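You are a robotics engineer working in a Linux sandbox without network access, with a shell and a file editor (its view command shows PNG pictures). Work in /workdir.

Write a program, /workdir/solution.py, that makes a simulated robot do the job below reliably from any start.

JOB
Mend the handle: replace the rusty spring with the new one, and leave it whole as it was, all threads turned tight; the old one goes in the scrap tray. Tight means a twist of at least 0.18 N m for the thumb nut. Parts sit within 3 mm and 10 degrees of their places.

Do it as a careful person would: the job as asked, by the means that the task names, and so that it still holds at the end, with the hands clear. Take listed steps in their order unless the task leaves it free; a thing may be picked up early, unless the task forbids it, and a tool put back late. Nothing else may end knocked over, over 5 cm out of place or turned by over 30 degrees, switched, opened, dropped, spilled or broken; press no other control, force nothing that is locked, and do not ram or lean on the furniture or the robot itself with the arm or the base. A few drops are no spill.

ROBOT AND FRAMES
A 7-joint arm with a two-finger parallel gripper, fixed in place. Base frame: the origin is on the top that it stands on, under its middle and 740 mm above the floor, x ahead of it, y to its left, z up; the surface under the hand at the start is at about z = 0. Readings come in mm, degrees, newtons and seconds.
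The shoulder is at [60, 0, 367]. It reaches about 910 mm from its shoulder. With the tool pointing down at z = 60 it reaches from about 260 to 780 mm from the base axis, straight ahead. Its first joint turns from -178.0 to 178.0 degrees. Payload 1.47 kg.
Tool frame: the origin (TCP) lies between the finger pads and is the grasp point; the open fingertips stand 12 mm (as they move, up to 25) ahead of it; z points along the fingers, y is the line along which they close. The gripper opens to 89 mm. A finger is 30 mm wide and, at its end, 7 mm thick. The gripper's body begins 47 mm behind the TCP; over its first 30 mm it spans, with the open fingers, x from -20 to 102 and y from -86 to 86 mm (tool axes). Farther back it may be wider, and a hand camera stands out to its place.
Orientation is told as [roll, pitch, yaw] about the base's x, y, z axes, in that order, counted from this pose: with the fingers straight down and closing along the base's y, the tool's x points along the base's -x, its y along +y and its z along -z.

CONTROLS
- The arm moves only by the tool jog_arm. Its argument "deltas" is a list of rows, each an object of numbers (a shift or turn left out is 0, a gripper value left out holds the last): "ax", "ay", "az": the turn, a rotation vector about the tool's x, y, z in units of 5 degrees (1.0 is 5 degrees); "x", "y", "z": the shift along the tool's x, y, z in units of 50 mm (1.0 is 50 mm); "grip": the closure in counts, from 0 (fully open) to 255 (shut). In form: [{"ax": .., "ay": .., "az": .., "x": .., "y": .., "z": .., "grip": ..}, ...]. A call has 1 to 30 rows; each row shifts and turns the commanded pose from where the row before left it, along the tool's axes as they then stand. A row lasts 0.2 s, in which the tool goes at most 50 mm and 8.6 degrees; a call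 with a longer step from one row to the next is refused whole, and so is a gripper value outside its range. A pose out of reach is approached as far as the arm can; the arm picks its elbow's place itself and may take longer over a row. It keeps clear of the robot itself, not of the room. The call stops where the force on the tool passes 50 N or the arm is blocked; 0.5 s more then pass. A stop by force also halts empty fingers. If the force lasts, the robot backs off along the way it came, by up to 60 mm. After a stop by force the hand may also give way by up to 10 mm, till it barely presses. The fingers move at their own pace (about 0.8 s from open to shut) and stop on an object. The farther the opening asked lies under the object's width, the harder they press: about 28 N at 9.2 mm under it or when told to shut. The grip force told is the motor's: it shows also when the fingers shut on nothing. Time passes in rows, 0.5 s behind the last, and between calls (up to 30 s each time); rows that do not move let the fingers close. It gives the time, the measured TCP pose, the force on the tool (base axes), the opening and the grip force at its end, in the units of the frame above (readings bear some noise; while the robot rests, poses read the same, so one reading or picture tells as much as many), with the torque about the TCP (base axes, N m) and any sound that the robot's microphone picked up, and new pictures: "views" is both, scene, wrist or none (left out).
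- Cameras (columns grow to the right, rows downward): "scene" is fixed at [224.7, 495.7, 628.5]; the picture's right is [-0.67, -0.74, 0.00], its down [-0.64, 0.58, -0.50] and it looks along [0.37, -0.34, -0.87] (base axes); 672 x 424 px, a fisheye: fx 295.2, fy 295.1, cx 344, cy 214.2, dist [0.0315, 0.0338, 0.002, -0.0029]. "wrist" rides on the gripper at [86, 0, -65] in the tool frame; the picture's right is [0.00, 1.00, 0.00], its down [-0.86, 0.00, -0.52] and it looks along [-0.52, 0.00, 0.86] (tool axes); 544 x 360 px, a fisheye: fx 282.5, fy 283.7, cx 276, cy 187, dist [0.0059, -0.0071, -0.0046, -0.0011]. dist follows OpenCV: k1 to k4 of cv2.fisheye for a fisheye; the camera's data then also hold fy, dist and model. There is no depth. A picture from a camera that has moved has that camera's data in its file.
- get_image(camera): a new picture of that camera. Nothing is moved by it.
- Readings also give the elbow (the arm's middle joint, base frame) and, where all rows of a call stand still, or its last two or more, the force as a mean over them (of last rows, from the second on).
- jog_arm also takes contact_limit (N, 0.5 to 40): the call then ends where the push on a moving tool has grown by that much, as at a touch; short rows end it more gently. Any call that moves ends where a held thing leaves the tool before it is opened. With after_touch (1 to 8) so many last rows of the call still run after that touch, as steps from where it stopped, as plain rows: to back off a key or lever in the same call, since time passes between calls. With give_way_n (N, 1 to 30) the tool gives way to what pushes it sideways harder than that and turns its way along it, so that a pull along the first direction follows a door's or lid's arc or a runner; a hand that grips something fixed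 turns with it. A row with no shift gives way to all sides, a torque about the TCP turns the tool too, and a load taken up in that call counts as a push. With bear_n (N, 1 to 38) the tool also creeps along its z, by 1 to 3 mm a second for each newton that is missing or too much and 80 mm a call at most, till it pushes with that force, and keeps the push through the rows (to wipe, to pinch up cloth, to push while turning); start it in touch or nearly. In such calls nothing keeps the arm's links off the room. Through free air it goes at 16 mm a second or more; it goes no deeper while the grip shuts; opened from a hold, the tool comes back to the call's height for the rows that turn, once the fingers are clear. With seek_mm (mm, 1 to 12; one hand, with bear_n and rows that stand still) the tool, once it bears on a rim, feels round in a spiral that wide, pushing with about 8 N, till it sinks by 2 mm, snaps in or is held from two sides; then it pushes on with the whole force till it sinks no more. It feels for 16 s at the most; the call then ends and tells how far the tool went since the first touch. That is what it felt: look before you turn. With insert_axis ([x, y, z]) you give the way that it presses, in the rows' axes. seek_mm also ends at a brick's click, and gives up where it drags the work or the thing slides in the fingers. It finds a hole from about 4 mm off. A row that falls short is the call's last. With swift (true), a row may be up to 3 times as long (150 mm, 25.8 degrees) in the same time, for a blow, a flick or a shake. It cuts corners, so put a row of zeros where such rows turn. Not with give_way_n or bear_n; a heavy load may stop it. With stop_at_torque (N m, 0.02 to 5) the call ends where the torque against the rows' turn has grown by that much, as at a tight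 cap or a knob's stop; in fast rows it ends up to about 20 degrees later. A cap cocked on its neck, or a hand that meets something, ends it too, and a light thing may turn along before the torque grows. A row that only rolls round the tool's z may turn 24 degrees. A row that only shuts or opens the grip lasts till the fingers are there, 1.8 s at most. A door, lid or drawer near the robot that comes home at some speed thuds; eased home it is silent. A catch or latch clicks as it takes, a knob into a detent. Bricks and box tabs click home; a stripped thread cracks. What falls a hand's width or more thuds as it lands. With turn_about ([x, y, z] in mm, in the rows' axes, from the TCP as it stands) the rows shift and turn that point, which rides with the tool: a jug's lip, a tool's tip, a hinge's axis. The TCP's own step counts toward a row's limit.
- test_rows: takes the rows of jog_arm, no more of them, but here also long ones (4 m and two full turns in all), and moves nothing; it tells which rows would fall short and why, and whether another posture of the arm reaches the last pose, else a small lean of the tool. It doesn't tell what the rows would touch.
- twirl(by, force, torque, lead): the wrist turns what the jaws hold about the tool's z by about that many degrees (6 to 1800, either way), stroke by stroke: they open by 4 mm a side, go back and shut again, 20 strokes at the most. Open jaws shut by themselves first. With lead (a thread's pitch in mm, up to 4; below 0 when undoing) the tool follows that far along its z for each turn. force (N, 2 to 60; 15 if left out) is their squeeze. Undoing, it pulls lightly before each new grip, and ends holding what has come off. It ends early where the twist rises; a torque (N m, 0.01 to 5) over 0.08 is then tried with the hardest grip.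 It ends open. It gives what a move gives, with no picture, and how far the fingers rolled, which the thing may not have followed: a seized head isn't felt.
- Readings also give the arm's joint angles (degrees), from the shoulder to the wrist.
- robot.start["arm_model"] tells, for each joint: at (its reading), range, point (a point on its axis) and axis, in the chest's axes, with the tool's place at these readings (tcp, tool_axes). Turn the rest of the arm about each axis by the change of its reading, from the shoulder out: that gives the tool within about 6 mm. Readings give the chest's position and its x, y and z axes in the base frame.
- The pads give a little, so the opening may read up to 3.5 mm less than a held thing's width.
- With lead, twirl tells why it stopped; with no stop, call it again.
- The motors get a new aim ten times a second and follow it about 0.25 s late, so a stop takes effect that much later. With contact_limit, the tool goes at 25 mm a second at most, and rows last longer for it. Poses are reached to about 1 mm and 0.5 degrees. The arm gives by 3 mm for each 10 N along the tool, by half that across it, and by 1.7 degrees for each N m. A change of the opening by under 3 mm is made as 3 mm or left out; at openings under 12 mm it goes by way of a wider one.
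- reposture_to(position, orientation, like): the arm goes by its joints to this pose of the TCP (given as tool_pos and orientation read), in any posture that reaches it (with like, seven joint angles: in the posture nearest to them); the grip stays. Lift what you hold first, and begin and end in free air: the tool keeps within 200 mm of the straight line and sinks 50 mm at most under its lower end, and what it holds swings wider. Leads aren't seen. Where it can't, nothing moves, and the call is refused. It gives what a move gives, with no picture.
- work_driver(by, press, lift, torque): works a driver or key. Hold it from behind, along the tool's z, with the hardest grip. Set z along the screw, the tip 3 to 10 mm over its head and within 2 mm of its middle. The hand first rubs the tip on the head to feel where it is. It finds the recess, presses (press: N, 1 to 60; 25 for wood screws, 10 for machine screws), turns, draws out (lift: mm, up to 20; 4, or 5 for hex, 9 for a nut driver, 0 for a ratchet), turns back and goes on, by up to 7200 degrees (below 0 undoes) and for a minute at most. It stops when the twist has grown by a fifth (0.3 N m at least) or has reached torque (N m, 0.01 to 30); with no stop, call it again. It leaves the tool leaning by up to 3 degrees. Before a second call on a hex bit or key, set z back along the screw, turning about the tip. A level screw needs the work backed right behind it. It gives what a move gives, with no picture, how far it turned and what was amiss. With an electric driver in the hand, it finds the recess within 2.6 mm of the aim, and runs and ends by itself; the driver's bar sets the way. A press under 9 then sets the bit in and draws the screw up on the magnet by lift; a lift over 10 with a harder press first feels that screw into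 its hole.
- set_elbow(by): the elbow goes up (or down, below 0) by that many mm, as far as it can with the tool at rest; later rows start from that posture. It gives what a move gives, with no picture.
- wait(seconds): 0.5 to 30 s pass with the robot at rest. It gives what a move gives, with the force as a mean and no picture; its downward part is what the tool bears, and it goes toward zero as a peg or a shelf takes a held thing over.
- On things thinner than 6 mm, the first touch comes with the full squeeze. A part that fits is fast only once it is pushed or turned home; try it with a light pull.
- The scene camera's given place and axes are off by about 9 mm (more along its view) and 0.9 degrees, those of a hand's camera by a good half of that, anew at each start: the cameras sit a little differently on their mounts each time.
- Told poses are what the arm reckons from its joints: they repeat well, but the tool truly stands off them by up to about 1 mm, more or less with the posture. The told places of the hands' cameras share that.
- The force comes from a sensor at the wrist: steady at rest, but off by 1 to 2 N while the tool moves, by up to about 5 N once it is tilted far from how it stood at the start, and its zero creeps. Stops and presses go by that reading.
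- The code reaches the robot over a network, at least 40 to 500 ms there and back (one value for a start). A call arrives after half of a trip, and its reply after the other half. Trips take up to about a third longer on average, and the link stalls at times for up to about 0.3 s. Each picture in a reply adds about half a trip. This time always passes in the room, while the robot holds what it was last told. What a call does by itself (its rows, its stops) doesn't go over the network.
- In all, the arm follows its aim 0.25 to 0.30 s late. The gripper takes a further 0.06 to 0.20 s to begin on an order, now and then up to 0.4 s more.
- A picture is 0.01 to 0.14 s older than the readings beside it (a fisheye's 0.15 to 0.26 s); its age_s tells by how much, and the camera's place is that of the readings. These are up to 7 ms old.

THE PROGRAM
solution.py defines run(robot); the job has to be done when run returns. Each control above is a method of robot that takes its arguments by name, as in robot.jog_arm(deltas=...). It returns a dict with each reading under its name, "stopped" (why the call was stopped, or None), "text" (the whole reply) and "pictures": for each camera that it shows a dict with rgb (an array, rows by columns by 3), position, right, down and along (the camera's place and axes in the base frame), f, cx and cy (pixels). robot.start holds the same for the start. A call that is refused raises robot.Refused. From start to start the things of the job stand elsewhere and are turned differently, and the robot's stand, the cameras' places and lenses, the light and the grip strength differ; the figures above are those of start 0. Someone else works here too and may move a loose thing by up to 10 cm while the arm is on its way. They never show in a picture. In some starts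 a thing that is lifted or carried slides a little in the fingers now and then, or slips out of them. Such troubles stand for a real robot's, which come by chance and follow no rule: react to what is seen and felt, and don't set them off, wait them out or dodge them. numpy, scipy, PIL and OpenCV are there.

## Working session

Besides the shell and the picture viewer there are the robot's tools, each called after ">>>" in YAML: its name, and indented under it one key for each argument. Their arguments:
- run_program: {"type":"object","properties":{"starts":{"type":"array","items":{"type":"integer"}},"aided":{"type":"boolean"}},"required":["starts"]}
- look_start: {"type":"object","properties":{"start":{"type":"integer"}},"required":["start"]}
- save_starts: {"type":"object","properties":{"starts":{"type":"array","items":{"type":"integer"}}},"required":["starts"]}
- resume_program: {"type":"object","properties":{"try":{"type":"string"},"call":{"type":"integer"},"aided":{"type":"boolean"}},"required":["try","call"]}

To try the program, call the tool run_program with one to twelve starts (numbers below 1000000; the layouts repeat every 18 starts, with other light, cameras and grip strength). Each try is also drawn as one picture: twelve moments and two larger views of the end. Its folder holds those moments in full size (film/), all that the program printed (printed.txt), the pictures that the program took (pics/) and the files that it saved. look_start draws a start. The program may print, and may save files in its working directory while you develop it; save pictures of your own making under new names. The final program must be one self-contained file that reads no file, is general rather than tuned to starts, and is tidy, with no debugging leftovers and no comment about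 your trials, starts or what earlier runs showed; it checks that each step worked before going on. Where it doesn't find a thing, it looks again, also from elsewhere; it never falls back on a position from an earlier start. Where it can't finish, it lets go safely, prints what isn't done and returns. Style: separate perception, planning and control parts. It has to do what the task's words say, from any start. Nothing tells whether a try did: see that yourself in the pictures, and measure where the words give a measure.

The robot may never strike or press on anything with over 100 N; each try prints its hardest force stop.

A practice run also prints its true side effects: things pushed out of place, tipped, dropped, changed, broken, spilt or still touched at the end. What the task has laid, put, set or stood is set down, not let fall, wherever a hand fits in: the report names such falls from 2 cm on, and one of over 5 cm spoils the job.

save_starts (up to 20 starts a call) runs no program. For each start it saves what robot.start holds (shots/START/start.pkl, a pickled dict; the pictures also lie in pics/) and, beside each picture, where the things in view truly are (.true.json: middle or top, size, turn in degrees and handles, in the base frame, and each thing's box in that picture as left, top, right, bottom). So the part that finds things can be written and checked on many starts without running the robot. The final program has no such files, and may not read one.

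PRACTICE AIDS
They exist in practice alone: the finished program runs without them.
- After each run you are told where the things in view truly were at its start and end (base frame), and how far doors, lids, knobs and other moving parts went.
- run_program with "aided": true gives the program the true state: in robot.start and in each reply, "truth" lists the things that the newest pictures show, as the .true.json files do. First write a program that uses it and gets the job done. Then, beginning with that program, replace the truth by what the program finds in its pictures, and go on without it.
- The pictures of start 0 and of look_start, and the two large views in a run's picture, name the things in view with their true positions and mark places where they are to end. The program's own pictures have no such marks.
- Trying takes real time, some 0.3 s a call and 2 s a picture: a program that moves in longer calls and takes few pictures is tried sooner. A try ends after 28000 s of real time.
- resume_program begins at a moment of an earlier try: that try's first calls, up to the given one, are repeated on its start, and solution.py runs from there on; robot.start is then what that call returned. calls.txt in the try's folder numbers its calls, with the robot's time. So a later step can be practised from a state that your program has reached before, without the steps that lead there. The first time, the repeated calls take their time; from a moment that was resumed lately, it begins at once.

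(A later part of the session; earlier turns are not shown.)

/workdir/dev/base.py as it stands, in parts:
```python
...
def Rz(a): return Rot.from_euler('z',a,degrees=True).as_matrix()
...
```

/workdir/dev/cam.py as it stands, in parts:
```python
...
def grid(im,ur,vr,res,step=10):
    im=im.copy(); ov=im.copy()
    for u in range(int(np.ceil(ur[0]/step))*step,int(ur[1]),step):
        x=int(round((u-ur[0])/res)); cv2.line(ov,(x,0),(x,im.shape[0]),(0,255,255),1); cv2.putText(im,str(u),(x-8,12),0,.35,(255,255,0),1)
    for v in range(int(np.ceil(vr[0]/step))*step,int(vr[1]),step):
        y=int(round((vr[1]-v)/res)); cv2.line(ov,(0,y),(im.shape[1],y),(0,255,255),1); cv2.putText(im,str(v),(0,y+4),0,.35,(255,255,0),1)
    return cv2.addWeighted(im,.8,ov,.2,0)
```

```bash
cd /workdir; python3 - <<'E'
import pickle, json, numpy as np
for s in [0,18,36,3,21,6,24,42,15,33,51,1005,17,35,53]:
    d=pickle.load(open(f'shots/{s}/start.pkl','rb')); th={}
    for c in('scene','wrist'):
        for t in json.load(open(f'shots/{s}/pics/000_{c}.true.json'))['things']: th[t['name']]=t
    w=d['pictures']['wrist']
    print(s,s%18,d['tool_pos'],[(th[k]['centre'],th[k]['yaw'],th[k]['tilt']) for k in('bridge plate','new spring','handle leaflet') if k in th],w['f'],w['cx'],w['rgb'].mean((0,1)).round())
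E
cd dev; cat > calib.py <<'E'
import numpy as np, cv2, pickle
from scipy.spatial.transform import Rotation
from scipy.optimize import least_squares
class View:
    def __init__(s,pic,mount=np.zeros(6)):
        s.pic=pic; s.rgb=pic['rgb']
        M=np.array([pic['right'],pic['down'],pic['along']],float).T
        u,_,vt=np.linalg.svd(M); s.M0=u@vt; s.p0=np.array(pic['position'],float)
        s.f=np.array([pic['f'],pic['fy']]); s.c=np.array([pic['cx'],pic['cy']]); s.k=np.array(pic['dist'])
        s.set(mount)
    def set(s,m):
        s.pos=s.p0+s.M0@m[:3]; s.M=s.M0@Rotation.from_rotvec(np.radians(m[3:])).as_matrix()
    def bend(s,t):
        t2=t*t;k=s.k; return t*(1+t2*(k[0]+t2*(k[1]+t2*(k[2]+t2*k[3]))))
    def project(s,P):
        q=(P-s.pos)@s.M; r=np.hypot(q[...,0],q[...,1])+1e-9
        return s.c+s.f*q[...,:2]*(s.bend(np.minimum(np.arctan2(r,q[...,2]),1.5))/r)[...,None]
    def rays(s,px):
        q=(px-s.c)/s.f; d=np.linalg.norm(q,axis=-1)+1e-9; t=d.copy()
        for _ in range(5): t+=d-s.bend(t)
        return np.concatenate([q*(np.sin(t)/d)[...,None],np.cos(t)[...,None]],-1)@s.M.T
    def at(s,px,z):
        r=s.rays(px); return s.pos+r*((z-s.pos[2])/r[...,2])[...,None]
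def valid(v):
    h,w=v.rgb.shape[:2]; m=np.zeros((h,w),np.uint8); cv2.circle(m,(w//2,h//2),285,1,-1); m[:3]=0; m[:,:3]=0;m[:,-3:]=0; m[228:]=0; m[228:-3,195:365]=1
    return m
def calibrate(views,O,verbose=False):
    mount=np.zeros(6); g=np.arange(-330,330,1.); G=np.stack([*np.meshgrid(g+O[0],g+O[1]),np.zeros((len(g),len(g)))],-1)
    for reach,in ((26,),(5,),(3,)):
        maps=[];oks=[]
        for v in views:
            v.set(mount); px=v.project(G).astype(np.float32)
            lg=np.log(v.rgb.astype(np.float32).sum(2)+20)
            im=cv2.remap(lg,px[...,0],px[...,1],cv2.INTER_LINEAR)
            ok=cv2.remap(valid(v),px[...,0],px[...,1],cv2.INTER_NEAREST)
            rgb=cv2.GaussianBlur(cv2.remap(v.rgb,px[...,0],px[...,1],cv2.INTER_LINEAR).astype(np.float32),(0,0),2)+1
            ch=np.log(rgb[...,0]/rgb[...,2]); near=(ok>0); med=np.median(ch[near])
            wood=(np.abs(ch-med)<.3)
            ok=ok&wood&(np.linalg.norm(G[...,:2]-v.pos[:2],axis=-1)<1.2*v.pos[2])
            ok=cv2.morphologyEx(ok.astype(np.uint8),cv2.MORPH_CLOSE,np.ones((7,7)))
            maps.append(cv2.GaussianBlur(im,(0,0),1.3)-cv2.GaussianBlur(im,(0,0),6)); oks.append(cv2.erode(ok,np.ones((41,41)),borderValue=0))
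        obs=[];H=18
        for i,a in enumerate(maps):
            pts=cv2.goodFeaturesToTrack(a,60,.01,18,mask=oks[i],blockSize=13)
            for x,y in (pts.reshape(-1,2).astype(int) if pts is not None else []):
                if min(x,y)<H+reach or max(x,y)>=len(g)-H-reach: continue
                t=a[y-H:y+H+1,x-H:x+H+1]
                for j,b in enumerate(maps):
                    if j==i or not oks[j][y,x]: continue
                    r=cv2.matchTemplate(b[y-H-reach:y+H+1+reach,x-H-reach:x+H+1+reach],t,cv2.TM_CCOEFF_NORMED)
                    _,best,_,(u,w)=cv2.minMaxLoc(r)
                    if best<.6 or min(u,w)==0 or max(u,w)==2*reach: continue
                    n=r[w-1:w+2,u-1:u+2]; gr=np.array([n[1,2]-n[1,0],n[2,1]-n[0,1]])/2
                    xy=(n[2,2]+n[0,0]-n[0,2]-n[2,0])/4; He=np.array([[n[1,2]+n[1,0]-2*best,xy],[xy,n[2,1]+n[0,1]-2*best]])
                    if np.linalg.eigvalsh(He)[1]>-.01: continue
                    d=np.array([u,w])-reach-np.linalg.solve(He,gr)
                    obs.append((i,j,*views[i].project(G[y,x]),*views[j].project(G[y,x]+[d[0],d[1],0])))
        obs=np.array(obs)
        def res(m):
            A=np.zeros((len(obs),3));B=A.copy()
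            for i,v in enumerate(views):
                v.set(m); k=obs[:,0]==i; A[k]=v.at(obs[k,2:4],0); k=obs[:,1]==i; B[k]=v.at(obs[k,4:6],0)
            return np.r_[(A-B)[:,:2].ravel(),m/[8,8,8,1,1,1]]
        for sc in ((4,1) if reach>10 else (.7,)): mount=least_squares(res,mount,loss='cauchy',f_scale=sc,x_scale=[5,5,5,1,1,1]).x
        e=np.hypot(*res(mount)[:-6].reshape(-1,2).T)
        if verbose: print(len(obs),np.round(mount,2),'med',np.median(e).round(2),'inl',(e<1.5).mean().round(2))
    for v in views: v.set(mount)
    return mount
def nut_px(v,P):
    # centre of the bright top face
    px=v.project(P); g=np.arange(-24,24,.25); G=np.stack([*np.meshgrid(g+P[0],g+P[1]),np.full((len(g),len(g)),109.)],-1); q=v.project(G).astype(np.float32)
    im=cv2.remap(v.rgb,q[...,0],q[...,1],cv2.INTER_CUBIC).astype(np.float32); y=np.minimum(im[...,0],im[...,1])-im[...,2]
    r=np.hypot(*np.meshgrid(*[np.arange(-15,15.1,.25)]*2)); t=((r<13.3)&(r>3)).astype(np.float32)
    m=cv2.matchTemplate(y,t,cv2.TM_CCOEFF_NORMED); _,b,_,(u,w)=cv2.minMaxLoc(m); return G[w+60,u+60]
if __name__=='__main__':
    import time
    for s in (0,3,5,6,13,15,17):
        L=pickle.load(open(f'../runs/011_start{s}/log.pkl','rb'))
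        T=L[1]['truth']; O=[t for t in T if t['name']=='bridge plate'][0]['centre']; N=[np.array([*t['centre'][:2],109.]) for t in T if t['name']=='thumb nut']
        V=[View(l['pictures']['wrist']) for l in L]; t=time.time()
        print(s); m=calibrate(V[:8],O,True)
        for v in V: v.set(m)
        E=np.array([[nut_px(v,n)-n for n in N] for v in V[1:8]])[...,:2].mean(1); print('  nut err mean',E.mean(0).round(2),'sd',E.std(0).round(2),round(time.time()-t,1))
        print('  sub',calibrate([V[i] for i in(0,1,3,6)],O).round(2))
E
python3 calib.py
```

```text
0 0 [459.2, -55.6, 323.4] [([441.0, 40.0, 92.0], -135.0, 0), ([494.0, 161.0, 8.0], -41.0, 0), ([563.0, -108.0, 133.0], -134.0, 0)] 282.5 276.0 [113. 105.  97.]
18 0 [460.0, -53.0, 302.1] [([441.0, 40.0, 92.0], -135.0, 0), ([494.0, 161.0, 8.0], -41.0, 0), ([563.0, -108.0, 133.0], -134.0, 0)] 282.5 276.0 [126. 114. 104.]
36 0 [466.8, 259.8, 306.3] [([441.0, 40.0, 92.0], -135.0, 0), ([494.0, 161.0, 8.0], -41.0, 0), ([563.0, -108.0, 133.0], -134.0, 0)] 282.5 276.0 [118. 105.  91.]
3 3 [420.5, -124.2, 314.3] [([490.0, -283.0, 92.0], -180.0, 0), ([535.0, -337.0, 8.0], 91.0, 0), ([466.0, -486.0, 133.0], 179.0, 0)] 282.5 276.0 [107. 102.  93.]
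21 3 [359.9, -183.4, 308.5] [([490.0, -283.0, 92.0], -180.0, 0), ([535.0, -337.0, 8.0], 91.0, 0), ([466.0, -486.0, 133.0], 179.0, 0)] 282.5 276.0 [120. 112. 101.]
6 6 [348.1, 245.6, 284.2] [([510.0, 183.0, 92.0], 0.0, 0), ([484.0, 215.0, 16.0], -13.0, 0), ([516.0, 433.0, 133.0], -1.0, 0)] 282.5 276.0 [117. 105.  92.]
24 6 [420.8, -193.2, 350.3] [([510.0, 183.0, 92.0], 0.0, 0)] 282.5 276.0 [94. 89. 84.]
42 6 [438.6, 305.1, 335.6] [([510.0, 183.0, 92.0], 0.0, 0), ([484.0, 216.0, 16.0], -13.0, 0), ([515.0, 433.0, 133.0], -1.0, 0)] 282.5 276.0 [121. 115. 108.]
15 15 [460.1, 47.7, 343.1] [([370.0, 40.0, 92.0], -135.0, 0), ([461.0, 60.0, 12.0], -46.0, 24), ([542.0, -185.0, 133.0], -139.0, 0)] 282.5 276.0 [125. 117. 105.]
33 15 [455.2, 83.7, 327.6] [([370.0, 40.0, 92.0], -135.0, 0), ([461.0, 60.0, 12.0], -46.0, 24), ([542.0, -185.0, 133.0], -139.0, 0)] 282.5 276.0 [134. 115.  98.]
51 15 [416.7, 202.0, 357.6] [([370.0, 40.0, 92.0], -135.0, 0), ([461.0, 60.0, 12.0], -46.0, 24)] 282.5 276.0 [110. 106. 101.]
1005 15 [454.0, 87.3, 299.1] [([370.0, 40.0, 92.0], -135.0, 0), ([461.0, 60.0, 12.0], -46.0, 24), ([542.0, -185.0, 133.0], -139.0, 0)] 282.5 276.0 [99. 90. 81.]
17 17 [371.1, 383.8, 378.4] [([547.0, 217.0, 92.0], -135.0, 0), ([650.0, 269.0, 12.0], -143.0, 24)] 282.5 276.0 [107.  97.  87.]
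35 17 [376.6, 110.1, 380.3] [([547.0, 217.0, 92.0], -135.0, 0), ([650.0, 270.0, 12.0], -143.0, 24)] 282.5 276.0 [99. 92. 82.]
53 17 [387.3, 155.5, 344.4] [([547.0, 217.0, 92.0], -135.0, 0), ([650.0, 270.0, 12.0], -143.0, 24), ([698.0, -44.0, 133.0], -135.0, 0)] 282.5 276.0 [107.  96.  83.]
0
394 [-2.43  2.73  4.66 -0.5  -0.11  0.47] med 0.79 inl 0.76
358 [-2.54  2.68  4.24 -0.53 -0.09  0.51] med 0.7 inl 0.82
332 [-2.55  2.74  3.97 -0.53 -0.09  0.52] med 0.64 inl 0.89
  nut err mean [-0.8  -1.45] sd [0.72 0.77] 1.9
  sub [-2.69  2.74  2.64 -0.55 -0.09  0.62]
3
282 [ 2.55  8.08  6.39 -0.02 -0.02 -0.4 ] med 0.49 inl 0.81
291 [ 2.59  8.06  6.38 -0.03 -0.02 -0.43] med 0.49 inl 0.86
272 [ 2.56  8.22  6.37 -0.   -0.02 -0.41] med 0.43 inl 0.93
  nut err mean [0.21 1.25] sd [0.38 0.37] 2.0
  sub [ 2.64  8.27  5.95  0.   -0.05 -0.4 ]
5
388 [-2.51 -1.89  7.07 -0.18  0.34  0.01] med 0.68 inl 0.7
282 [-1.9  -4.36  9.55 -0.29  0.35 -0.3 ] med 0.92 inl 0.66
240 [-1.73 -4.54  8.11 -0.34  0.3  -0.18] med 0.57 inl 0.74
  nut err mean [1.91 0.7 ] sd [1.85 1.67] 2.3
  sub [-3.24 -2.86  5.38 -0.06  0.5   0.19]
6
382 [-0.97  3.37  5.6   0.36 -0.72  0.28] med 0.77 inl 0.74
365 [-0.91  3.37  5.45  0.34 -0.73  0.26] med 0.64 inl 0.84
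332 [-0.95  3.28  5.34  0.32 -0.72  0.22] med 0.6 inl 0.92
  nut err mean [ 0.82 -0.45] sd [0.68 0.55] 1.8
  sub [-1.12  4.06  4.53  0.43 -0.72  0.2 ]
13
667 [-0.09 -2.37 -3.37 -0.07 -0.17  0.02] med 0.58 inl 0.91
654 [-0.06 -2.42 -3.35 -0.08 -0.17  0.01] med 0.56 inl 0.94
636 [-0.06 -2.38 -3.37 -0.07 -0.17  0.01] med 0.55 inl 0.97
  nut err mean [1.18 0.12] sd [0.26 0.24] 2.2
  sub [-0.04 -2.89 -3.5  -0.19 -0.19 -0.06]
15
667 [ 2.29 -1.69 -8.81  0.19  0.05 -0.36] med 0.4 inl 0.88
642 [ 2.26 -1.7  -8.91  0.18  0.05 -0.35] med 0.35 inl 0.93
611 [ 2.26 -1.71 -8.89  0.18  0.05 -0.35] med 0.34 inl 0.97
  nut err mean [ 0.59 -1.82] sd [0.32 0.29] 1.9
  sub [ 2.09 -1.63 -8.97  0.2   0.07 -0.34]
17
612 [-2.54  1.25 -3.88 -0.21 -0.08  0.07] med 0.37 inl 0.91
618 [-2.57  1.36 -3.88 -0.19 -0.08  0.08] med 0.34 inl 0.94
597 [-2.57  1.38 -3.87 -0.19 -0.08  0.08] med 0.33 inl 0.98
  nut err mean [0.66 1.  ] sd [0.36 0.3 ] 2.1
  sub [-2.38  1.32 -4.19 -0.21 -0.11  0.02]
```

```bash
cd /workdir/dev; cat > meas.py <<'E'
from calib import *
from cam import grid,Rz
def load(s):
    L=pickle.load(open(f'../runs/011_start{s}/log.pkl','rb')); T=L[1]['truth']; b=[t for t in T if t['name']=='bridge plate'][0]
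    V=[View(l['pictures']['wrist']) for l in L]; O=np.array([*b['centre'][:2],0.]); m=calibrate(V[:8],O)
    for v in V: v.set(m)
    N=[np.array([*t['centre'][:2],109.]) for t in T if t['name']=='thumb nut']
    O[:2]=np.mean([[nut_px(v,n) for n in N] for v in V[1:8]],(0,1))[:2]
    return V,O,b['yaw'],L
def orth(v,O,yaw,z,ur,vr,res):
    U,W=np.meshgrid(np.arange(ur[0],ur[1],res),np.arange(vr[1],vr[0],-res))
    px=v.project(np.stack([U,W,np.full_like(U,z)],-1)@Rz(yaw).T+O).astype(np.float32)
    return cv2.remap(v.rgb,px[...,0],px[...,1],cv2.INTER_CUBIC)
def box(im,v,O,yaw,b,col=(0,255,255),sc=1):
    C=np.array([[x,y,z] for x in b[0:2] for y in b[2:4] for z in b[4:6]],float)
    for i in range(8):
        for k in (1,2,4):
            if not i&k:
                P=np.linspace(C[i],C[i|k],12)@Rz(yaw).T+O
                cv2.polylines(im,[(((v.project(P)+.5)*sc-.5)*8).astype(np.int32)],False,col,1,cv2.LINE_AA,3)
if __name__=='__main__':
    V,O,yaw,L=load(13)
    a=grid(orth(V[0],np.zeros(3),0,0,(-300,400),(-100,600),1),(-300,400),(-100,600),1,50)
    b=grid(orth(V[2],O,yaw,0,(-350,350),(-250,450),1),(-350,350),(-250,450),1,50)
    V,O,yaw,L=load(17)
    out=[]
    for v in (V[1],V[5]):
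        im=cv2.resize(v.rgb,None,fx=3,fy=3,interpolation=cv2.INTER_CUBIC)
        for bb in ((-105,105,-42,42,0,8),(-75,75,-22,22,55,61),(-90,-52,-22,22,8,55),(52,90,-22,22,8,55),(-88,-64,-12,12,61,66),(64,88,-12,12,61,66),(-7,7,-100,-20,22,36),(150,210,-70,-10,0,8)): box(im,v,O,yaw,bb,sc=3)
        x,y=(v.project(O+[0,0,50])*3).astype(int); out.append(cv2.copyMakeBorder(im,400,400,400,400,0)[y+80:y+720,x+50:x+750])
    cv2.imwrite('../pics/m1.png',np.vstack([np.hstack([a,b]),np.hstack(out)])[:,:,::-1])
E
python3 meas.py
```

```text
(no output)
```

View /workdir/pics/m1.png

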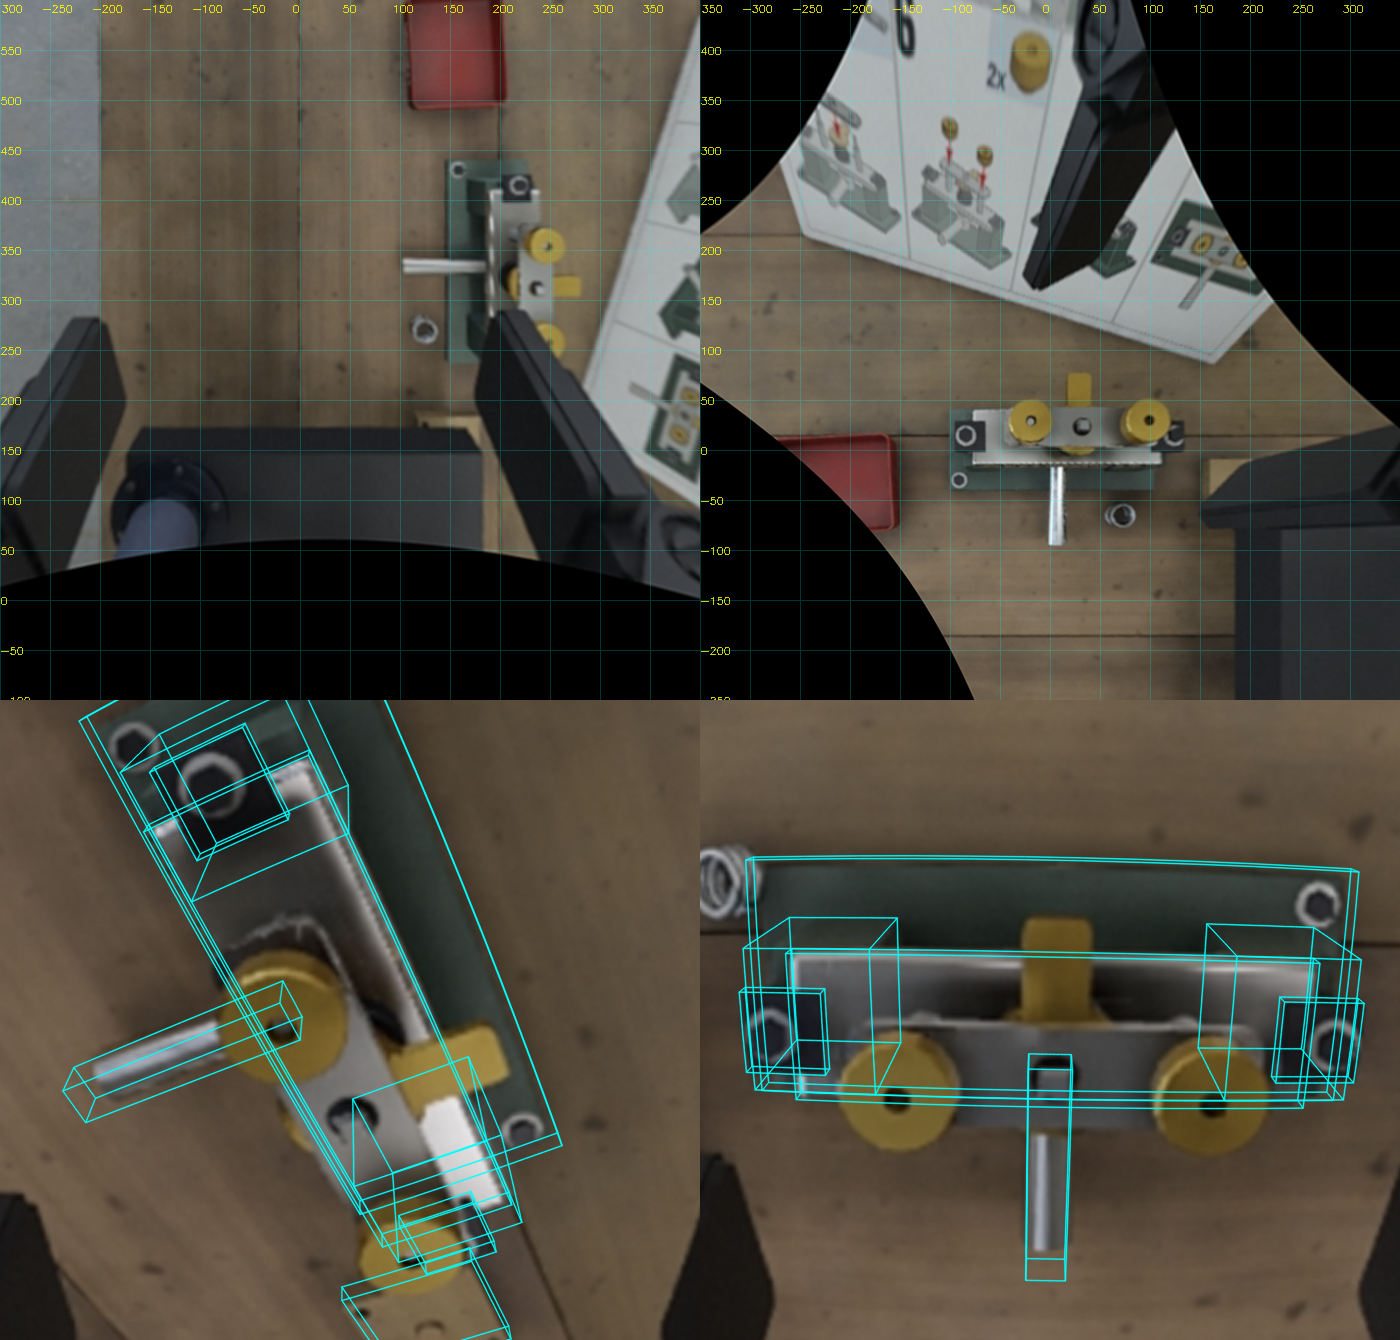

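```bash
cd /workdir; ls; ls dev runs; cat dev/base.py; cat dev/collect.py
```

```text
dev
pics
runs
shots
solution.py
start0
survey.py
dev:
aid.py
base.py
calib.py
cam.py
collect.py
log007.pkl
meas.py
mont.py

runs:
002_start1
003_start2
004_start2
005_start2
006_start2
007_start2
008_start2
009_start2
010_start2
011_start0
011_start13
011_start15
011_start17
011_start3
011_start5
011_start6
import numpy as np, cv2, pickle
from scipy.spatial.transform import Rotation as Rot
DOWN=np.diag([-1.,1.,-1.])
def rot_of(o): return Rot.from_euler('xyz',o,degrees=True).as_matrix()@DOWN
def ori_of(R): return Rot.from_matrix(R@DOWN).as_euler('xyz',degrees=True)
def Rz(a): return Rot.from_euler('z',a,degrees=True).as_matrix()
def Ry(a): return Rot.from_euler('y',a,degrees=True).as_matrix()
def Rx(a): return Rot.from_euler('x',a,degrees=True).as_matrix()
class Arm:
    def __init__(s,robot):
        s.r=robot; s.last=robot.start; s.sync(); s.log=[]
    def sync(s):
        s.p=np.array(s.last['tool_pos'],float); s.R=rot_of(s.last['orientation'])
    def rows(s,p,R,step=40,turn=8):
        rv=Rot.from_matrix(s.R.T@R).as_rotvec(); n=max(1,int(np.ceil(max(np.linalg.norm(p-s.p)/step,np.degrees(np.linalg.norm(rv))/turn))))
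        out=[]; Rc=s.R
        for i in range(n):
            d=Rc.T@(p-s.p)/n/50; a=np.degrees(rv)/n/5
            out.append(dict(x=d[0],y=d[1],z=d[2],ax=a[0],ay=a[1],az=a[2])); Rc=Rc@Rot.from_rotvec(rv/n).as_matrix()
        return [{k:float(v) for k,v in r.items()} for r in out]
    def go(s,p,R=None,step=40,turn=8,grip=None,**kw):
        R=s.R if R is None else R; p=np.array(p,float)
        rows=s.rows(p,R,step,turn)
        if grip is not None: rows[0]['grip']=grip
        for i in range(0,len(rows),30):
            s.last=s.r.jog_arm(deltas=rows[i:i+30],**kw)
            if s.last['stopped']: print('STOP',s.last['stopped']); s.sync(); return s.last
        s.p,s.R=p,R
        print('go',np.round(p,1),np.round(ori_of(R),1),'->',s.last['tool_pos'],s.last['orientation'],s.last['joint angles'],s.last['contact_force'])
        return s.last
    def pic(s):
        s.last2=s.r.get_image(camera='wrist'); s.log.append(s.last2); return s.last2
    def save(s): pickle.dump(s.log,open('log.pkl','wb'))
import numpy as np, pickle
from scipy.spatial.transform import Rotation as Rot
DOWN=np.diag([-1.,1.,-1.])
def att(h,p=0,r=0): return Rot.from_euler('xyz',[r,p,h],degrees=True).as_matrix()@DOWN
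def azi(p): return np.degrees(np.arctan2(p[1],p[0]))
class Arm:
    def __init__(s,r): s.r=r; s.last=r.start; s.adopt(); s.log=[]
    def adopt(s):
        s.p=np.array(s.last['tool_pos'],float); r,p,h=s.last['orientation']
        h+=360*round((180+azi(s.p)-s.last['joint angles'][6]-h)/360); s.a=np.array([h,p,r])
    def go(s,p,h,pi=0,tag=None,grip=None):
        p=np.array(p,float); n0=azi(p)+180; h=n0+(h-n0+180)%360-180; a=np.array([h,pi,0])
        n=int(np.ceil(max(np.linalg.norm(p-s.p)/40,np.abs(a-s.a).sum()/8,1))); rows=[]
        for i in range(n):
            R0=att(*(s.a+(a-s.a)*i/n)); R1=att(*(s.a+(a-s.a)*(i+1)/n))
            d=R0.T@(p-s.p)/n/50; w=Rot.from_matrix(R0.T@R1).as_rotvec(degrees=True)/5
            rows.append(dict(zip(('x','y','z','ax','ay','az'),map(float,[*d,*w]))))
        if grip is not None: rows[0]['grip']=grip
        for i in range(0,n,30): s.last=s.r.jog_arm(deltas=rows[i:i+30])
        s.p,s.a=p,a
        print(tag,np.round(p),np.round(a),'err',np.round(s.last['tool_pos']-p,1),s.last['orientation'],s.last['joint angles'],s.last['stopped'])
        if s.last['stopped'] or np.linalg.norm(s.last['tool_pos']-p)>4: print(s.last['text']); s.adopt()
        if tag:
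            r=s.r.jog_arm(deltas=[{}],views='wrist'); r['tag']=tag; s.log.append(r); return r
    def cam(s,c,h,pi,tag):
        return s.go(np.array(c)-att(h,pi)@[86,0,-65],h,pi,tag)
def run(robot):
    a=Arm(robot)
    T={t['name']:t for t in robot.start['truth']}
    b=T['bridge plate']; O=np.array([*b['centre'][:2],0.])
    p=a.p.copy(); p[2]=max(p[2],340)
    a.go(p,a.a[0]); a.go(p,azi(p)+180,25,'coarse')
    a.last=robot.set_elbow(by=200); print(a.last['text']); a.adopt()
    n=azi(O)+180
    a.go(O+[0,0,340],n,0)
    for dh,pi,z,back in ((0,0,250,120),(65,15,280,75),(130,5,260,95),(0,25,330,0),(-65,15,280,75),(-130,5,260,95),(0,20,220,30)):
        h=n+dh; d=np.array([np.cos(np.radians(h)),np.sin(np.radians(h)),0])
        r=a.cam(O-back*d+[0,0,z],h,pi,'survey')
        T.update({t['name']:t for t in r['truth']})
    S=np.array([*T['new spring']['centre'][:2],0.]); n=azi(S)+180
    out=azi(S-O)+180; out=n+np.clip((out-n+180)%360-180,-100,100)
    for dh in (0,45,-45):
        h=out+dh; d=np.array([np.cos(np.radians(h)),np.sin(np.radians(h)),0])
        a.cam(S-(10 if dh==0 else 25)*d+[0,0,205],h,0,'spring')
    pickle.dump(a.log,open('log.pkl','wb'))
```

```bash
cd /workdir; cat dev/calib.py; cat dev/cam.py; cat dev/meas.py; cat dev/aid.py; cat dev/mont.py
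```

```text
import numpy as np, cv2, pickle
from scipy.spatial.transform import Rotation
from scipy.optimize import least_squares
class View:
    def __init__(s,pic,mount=np.zeros(6)):
        s.pic=pic; s.rgb=pic['rgb']
        M=np.array([pic['right'],pic['down'],pic['along']],float).T
        u,_,vt=np.linalg.svd(M); s.M0=u@vt; s.p0=np.array(pic['position'],float)
        s.f=np.array([pic['f'],pic['fy']]); s.c=np.array([pic['cx'],pic['cy']]); s.k=np.array(pic['dist'])
        s.set(mount)
    def set(s,m):
        s.pos=s.p0+s.M0@m[:3]; s.M=s.M0@Rotation.from_rotvec(np.radians(m[3:])).as_matrix()
    def bend(s,t):
        t2=t*t;k=s.k; return t*(1+t2*(k[0]+t2*(k[1]+t2*(k[2]+t2*k[3]))))
    def project(s,P):
        q=(P-s.pos)@s.M; r=np.hypot(q[...,0],q[...,1])+1e-9
        return s.c+s.f*q[...,:2]*(s.bend(np.minimum(np.arctan2(r,q[...,2]),1.5))/r)[...,None]
    def rays(s,px):
        q=(px-s.c)/s.f; d=np.linalg.norm(q,axis=-1)+1e-9; t=d.copy()
        for _ in range(5): t+=d-s.bend(t)
        return np.concatenate([q*(np.sin(t)/d)[...,None],np.cos(t)[...,None]],-1)@s.M.T
    def at(s,px,z):
        r=s.rays(px); return s.pos+r*((z-s.pos[2])/r[...,2])[...,None]
def valid(v):
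    h,w=v.rgb.shape[:2]; m=np.zeros((h,w),np.uint8); cv2.circle(m,(w//2,h//2),285,1,-1); m[:3]=0; m[:,:3]=0;m[:,-3:]=0; m[228:]=0; m[228:-3,195:365]=1
    return m
def calibrate(views,O,verbose=False):
    mount=np.zeros(6); g=np.arange(-330,330,1.); G=np.stack([*np.meshgrid(g+O[0],g+O[1]),np.zeros((len(g),len(g)))],-1)
    for reach,in ((26,),(5,),(3,)):
        maps=[];oks=[]
        for v in views:
            v.set(mount); px=v.project(G).astype(np.float32)
            lg=np.log(v.rgb.astype(np.float32).sum(2)+20)
            im=cv2.remap(lg,px[...,0],px[...,1],cv2.INTER_LINEAR)
            ok=cv2.remap(valid(v),px[...,0],px[...,1],cv2.INTER_NEAREST)
            rgb=cv2.GaussianBlur(cv2.remap(v.rgb,px[...,0],px[...,1],cv2.INTER_LINEAR).astype(np.float32),(0,0),2)+1
            ch=np.log(rgb[...,0]/rgb[...,2]); near=(ok>0); med=np.median(ch[near])
            wood=(np.abs(ch-med)<.3)
            ok=ok&wood&(np.linalg.norm(G[...,:2]-v.pos[:2],axis=-1)<1.2*v.pos[2])
            ok=cv2.morphologyEx(ok.astype(np.uint8),cv2.MORPH_CLOSE,np.ones((7,7)))
            maps.append(cv2.GaussianBlur(im,(0,0),1.3)-cv2.GaussianBlur(im,(0,0),6)); oks.append(cv2.erode(ok,np.ones((41,41)),borderValue=0))
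        obs=[];H=18
        for i,a in enumerate(maps):
            pts=cv2.goodFeaturesToTrack(a,60,.01,18,mask=oks[i],blockSize=13)
            for x,y in (pts.reshape(-1,2).astype(int) if pts is not None else []):
                if min(x,y)<H+reach or max(x,y)>=len(g)-H-reach: continue
                t=a[y-H:y+H+1,x-H:x+H+1]
                for j,b in enumerate(maps):
                    if j==i or not oks[j][y,x]: continue
                    r=cv2.matchTemplate(b[y-H-reach:y+H+1+reach,x-H-reach:x+H+1+reach],t,cv2.TM_CCOEFF_NORMED)
                    _,best,_,(u,w)=cv2.minMaxLoc(r)
                    if best<.6 or min(u,w)==0 or max(u,w)==2*reach: continue
                    n=r[w-1:w+2,u-1:u+2]; gr=np.array([n[1,2]-n[1,0],n[2,1]-n[0,1]])/2
                    xy=(n[2,2]+n[0,0]-n[0,2]-n[2,0])/4; He=np.array([[n[1,2]+n[1,0]-2*best,xy],[xy,n[2,1]+n[0,1]-2*best]])
                    if np.linalg.eigvalsh(He)[1]>-.01: continue
                    d=np.array([u,w])-reach-np.linalg.solve(He,gr)
                    obs.append((i,j,*views[i].project(G[y,x]),*views[j].project(G[y,x]+[d[0],d[1],0])))
        obs=np.array(obs)
        def res(m):
            A=np.zeros((len(obs),3));B=A.copy()
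            for i,v in enumerate(views):
                v.set(m); k=obs[:,0]==i; A[k]=v.at(obs[k,2:4],0); k=obs[:,1]==i; B[k]=v.at(obs[k,4:6],0)
            return np.r_[(A-B)[:,:2].ravel(),m/[8,8,8,1,1,1]]
        for sc in ((4,1) if reach>10 else (.7,)): mount=least_squares(res,mount,loss='cauchy',f_scale=sc,x_scale=[5,5,5,1,1,1]).x
        e=np.hypot(*res(mount)[:-6].reshape(-1,2).T)
        if verbose: print(len(obs),np.round(mount,2),'med',np.median(e).round(2),'inl',(e<1.5).mean().round(2))
    for v in views: v.set(mount)
    return mount
def nut_px(v,P):
    # centre of the bright top face
    px=v.project(P); g=np.arange(-24,24,.25); G=np.stack([*np.meshgrid(g+P[0],g+P[1]),np.full((len(g),len(g)),109.)],-1); q=v.project(G).astype(np.float32)
    im=cv2.remap(v.rgb,q[...,0],q[...,1],cv2.INTER_CUBIC).astype(np.float32); y=np.minimum(im[...,0],im[...,1])-im[...,2]
    r=np.hypot(*np.meshgrid(*[np.arange(-15,15.1,.25)]*2)); t=((r<13.3)&(r>3)).astype(np.float32)
    m=cv2.matchTemplate(y,t,cv2.TM_CCOEFF_NORMED); _,b,_,(u,w)=cv2.minMaxLoc(m); return G[w+60,u+60]
if __name__=='__main__':
    import time
    for s in (0,3,5,6,13,15,17):
        L=pickle.load(open(f'../runs/011_start{s}/log.pkl','rb'))
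        T=L[1]['truth']; O=[t for t in T if t['name']=='bridge plate'][0]['centre']; N=[np.array([*t['centre'][:2],109.]) for t in T if t['name']=='thumb nut']
        V=[View(l['pictures']['wrist']) for l in L]; t=time.time()
        print(s); m=calibrate(V[:8],O,True)
        for v in V: v.set(m)
        E=np.array([[nut_px(v,n)-n for n in N] for v in V[1:8]])[...,:2].mean(1); print('  nut err mean',E.mean(0).round(2),'sd',E.std(0).round(2),round(time.time()-t,1))
        print('  sub',calibrate([V[i] for i in(0,1,3,6)],O).round(2))
import numpy as np, cv2, json, pickle
from base import *
def project(c,P):
    P=np.asarray(P,float); M=np.array([c['right'],c['down'],c['along']])
    q=(P-np.array(c['position']))@M.T
    r=np.hypot(q[...,0],q[...,1])+1e-9; t=np.arctan2(r,q[...,2]); k=c['dist']; t2=t*t
    d=t*(1+t2*(k[0]+t2*(k[1]+t2*(k[2]+t2*k[3]))))/r
    return np.stack([c['cx']+c['f']*d*q[...,0],c['cy']+c['fy']*d*q[...,1]],-1)
def ortho(c,O,yaw,z,ur,vr,res):
    u=np.arange(ur[0],ur[1],res); v=np.arange(vr[1],vr[0],-res); U,V=np.meshgrid(u,v)
    P=np.stack([U,V,np.full_like(U,z)],-1)@Rz(yaw).T+np.array([O[0],O[1],0])
    px=project(c,P).astype(np.float32)
    return cv2.remap(c['rgb'],px[...,0],px[...,1],cv2.INTER_CUBIC)
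def grid(im,ur,vr,res,step=10):
    im=im.copy(); ov=im.copy()
    for u in range(int(np.ceil(ur[0]/step))*step,int(ur[1]),step):
        x=int(round((u-ur[0])/res)); cv2.line(ov,(x,0),(x,im.shape[0]),(0,255,255),1); cv2.putText(im,str(u),(x-8,12),0,.35,(255,255,0),1)
    for v in range(int(np.ceil(vr[0]/step))*step,int(vr[1]),step):
        y=int(round((vr[1]-v)/res)); cv2.line(ov,(0,y),(im.shape[1],y),(0,255,255),1); cv2.putText(im,str(v),(0,y+4),0,.35,(255,255,0),1)
    return cv2.addWeighted(im,.8,ov,.2,0)
from calib import *
from cam import grid,Rz
def load(s):
    L=pickle.load(open(f'../runs/011_start{s}/log.pkl','rb')); T=L[1]['truth']; b=[t for t in T if t['name']=='bridge plate'][0]
    V=[View(l['pictures']['wrist']) for l in L]; O=np.array([*b['centre'][:2],0.]); m=calibrate(V[:8],O)
    for v in V: v.set(m)
    N=[np.array([*t['centre'][:2],109.]) for t in T if t['name']=='thumb nut']
    O[:2]=np.mean([[nut_px(v,n) for n in N] for v in V[1:8]],(0,1))[:2]
    return V,O,b['yaw'],L
def orth(v,O,yaw,z,ur,vr,res):
    U,W=np.meshgrid(np.arange(ur[0],ur[1],res),np.arange(vr[1],vr[0],-res))
    px=v.project(np.stack([U,W,np.full_like(U,z)],-1)@Rz(yaw).T+O).astype(np.float32)
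    return cv2.remap(v.rgb,px[...,0],px[...,1],cv2.INTER_CUBIC)
def box(im,v,O,yaw,b,col=(0,255,255),sc=1):
    C=np.array([[x,y,z] for x in b[0:2] for y in b[2:4] for z in b[4:6]],float)
    for i in range(8):
        for k in (1,2,4):
            if not i&k:
                P=np.linspace(C[i],C[i|k],12)@Rz(yaw).T+O
                cv2.polylines(im,[(((v.project(P)+.5)*sc-.5)*8).astype(np.int32)],False,col,1,cv2.LINE_AA,3)
if __name__=='__main__':
    V,O,yaw,L=load(13)
    a=grid(orth(V[0],np.zeros(3),0,0,(-300,400),(-100,600),1),(-300,400),(-100,600),1,50)
    b=grid(orth(V[2],O,yaw,0,(-350,350),(-250,450),1),(-350,350),(-250,450),1,50)
    V,O,yaw,L=load(17)
    out=[]
    for v in (V[1],V[5]):
        im=cv2.resize(v.rgb,None,fx=3,fy=3,interpolation=cv2.INTER_CUBIC)
        for bb in ((-105,105,-42,42,0,8),(-75,75,-22,22,55,61),(-90,-52,-22,22,8,55),(52,90,-22,22,8,55),(-88,-64,-12,12,61,66),(64,88,-12,12,61,66),(-7,7,-100,-20,22,36),(150,210,-70,-10,0,8)): box(im,v,O,yaw,bb,sc=3)
        x,y=(v.project(O+[0,0,50])*3).astype(int); out.append(cv2.copyMakeBorder(im,400,400,400,400,0)[y+80:y+720,x+50:x+750])
    cv2.imwrite('../pics/m1.png',np.vstack([np.hstack([a,b]),np.hstack(out)])[:,:,::-1])
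def short(r):
    ex=[l for l in r['text'].split('\n') if not l.startswith(('chest','elbow','truth','time_s','tool_pos','orient','contact_f','wrist_t','finger_g','grasp_f','joint','mean f'))]
    return f"t{r['time_s']} p{r['tool_pos']} o{r['orientation']} F{r['contact_force']} T{r['wrist_torque']} gap{r['finger_gap']} g{r['grasp_force']} j7 {r['joint angles'][6]} "+' | '.join(ex)[:260]
def cnt(gap): return int(round(np.clip((88.9-gap)/0.349,0,255)))
class Aid(Arm):
    def setup(s,O,yaw): s.O=np.array(O,float); s.A=Rz(yaw); s.yaw=yaw
    def W(s,u,v,z): return s.O+s.A@np.array([u,v,z])
    def Rr(s,az): return s.A@Rz(az)@DOWN
    def go(s,p,R=None,step=40,turn=8,grip=None,tag='',**kw):
        R=s.R if R is None else R; p=np.array(p,float)
        rows=s.rows(p,R,step,turn)
        if grip is not None: rows[0]['grip']=grip
        for i in range(0,len(rows),30):
            s.last=s.r.jog_arm(deltas=rows[i:i+30],**kw)
            if s.last['stopped']: print(tag,'STOP',short(s.last)); s.sync(); return s.last
        s.p,s.R=p,R
        if tag: print(tag,short(s.last))
        return s.last
    def fix(s,p,R=None):
        R=s.R if R is None else R
        s.go(p,R)
        for i in range(3):
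            s.sync()
            if np.linalg.norm((s.p-p)[:2])<.5: break
            s.go(p,R)
    def grip(s,gap,tag='grip'):
        s.last=s.r.jog_arm(deltas=[dict(grip=cnt(gap)),{},{}]); print(tag,short(s.last)); return s.last
    def down(s,z,lim=4,tag='down'): return s.go([s.p[0],s.p[1],z],step=2,contact_limit=lim,tag=tag)
    def up(s,dz,step=5,tag=''): return s.go(s.p+[0,0,dz],step=step,tag=tag)
    def pic(s,tag=''):
        r=s.r.jog_arm(deltas=[{}],views='wrist'); r['tag']=tag; s.log.append(r)
        print('PIC',tag,[(t['name'],t.get('centre'),t['yaw'],t.get('tilt')) for t in r['truth'] if t['name'] in('thumb nut','bridge plate','latch tongue','new spring','rusty spring')]); return r
    def twirl(s,**k):
        s.last=s.r.twirl(**k); print('twirl',k,short(s.last)); s.sync(); return s.last
    def near(s,az):
        cur=ori_of(s.R)[2]-s.yaw
        return az+180*round(((cur-az+180)%360-180)/180)
import sys,cv2,numpy as np
def mont(files,out,cols=3,scale=1.0,crop=None):
    L=[]
    for f in files:
        im=cv2.imread(f) if isinstance(f,str) else f
        if crop: im=im[crop[1]:crop[3],crop[0]:crop[2]]
        im=cv2.resize(im,None,fx=scale,fy=scale,interpolation=cv2.INTER_CUBIC)
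        if isinstance(f,str): cv2.putText(im,f.split('/')[-1][:3],(5,20),0,.6,(0,255,255),2)
        L.append(im)
    while len(L)%cols: L.append(np.zeros_like(L[0]))
    cv2.imwrite(out,np.vstack([np.hstack(L[i:i+cols]) for i in range(0,len(L),cols)]))
if __name__=='__main__':
    mont(sys.argv[4:],sys.argv[1],int(sys.argv[2]),float(sys.argv[3]))
```

```bash
cd /workdir; ls runs/011_start6/pics; python3 dev/mont.py pics/a.png 3 1.0 runs/011_start6/pics/*wrist.png
```

```text
000_scene.json
000_scene.png
000_wrist.json
000_wrist.png
004_wrist.json
004_wrist.png
009_wrist.json
009_wrist.png
012_wrist.json
012_wrist.png
014_wrist.json
014_wrist.png
018_wrist.json
018_wrist.png
020_wrist.json
020_wrist.png
023_wrist.json
023_wrist.png
026_wrist.json
026_wrist.png
029_wrist.json
029_wrist.png
031_wrist.json
031_wrist.png
034_wrist.json
034_wrist.png
```

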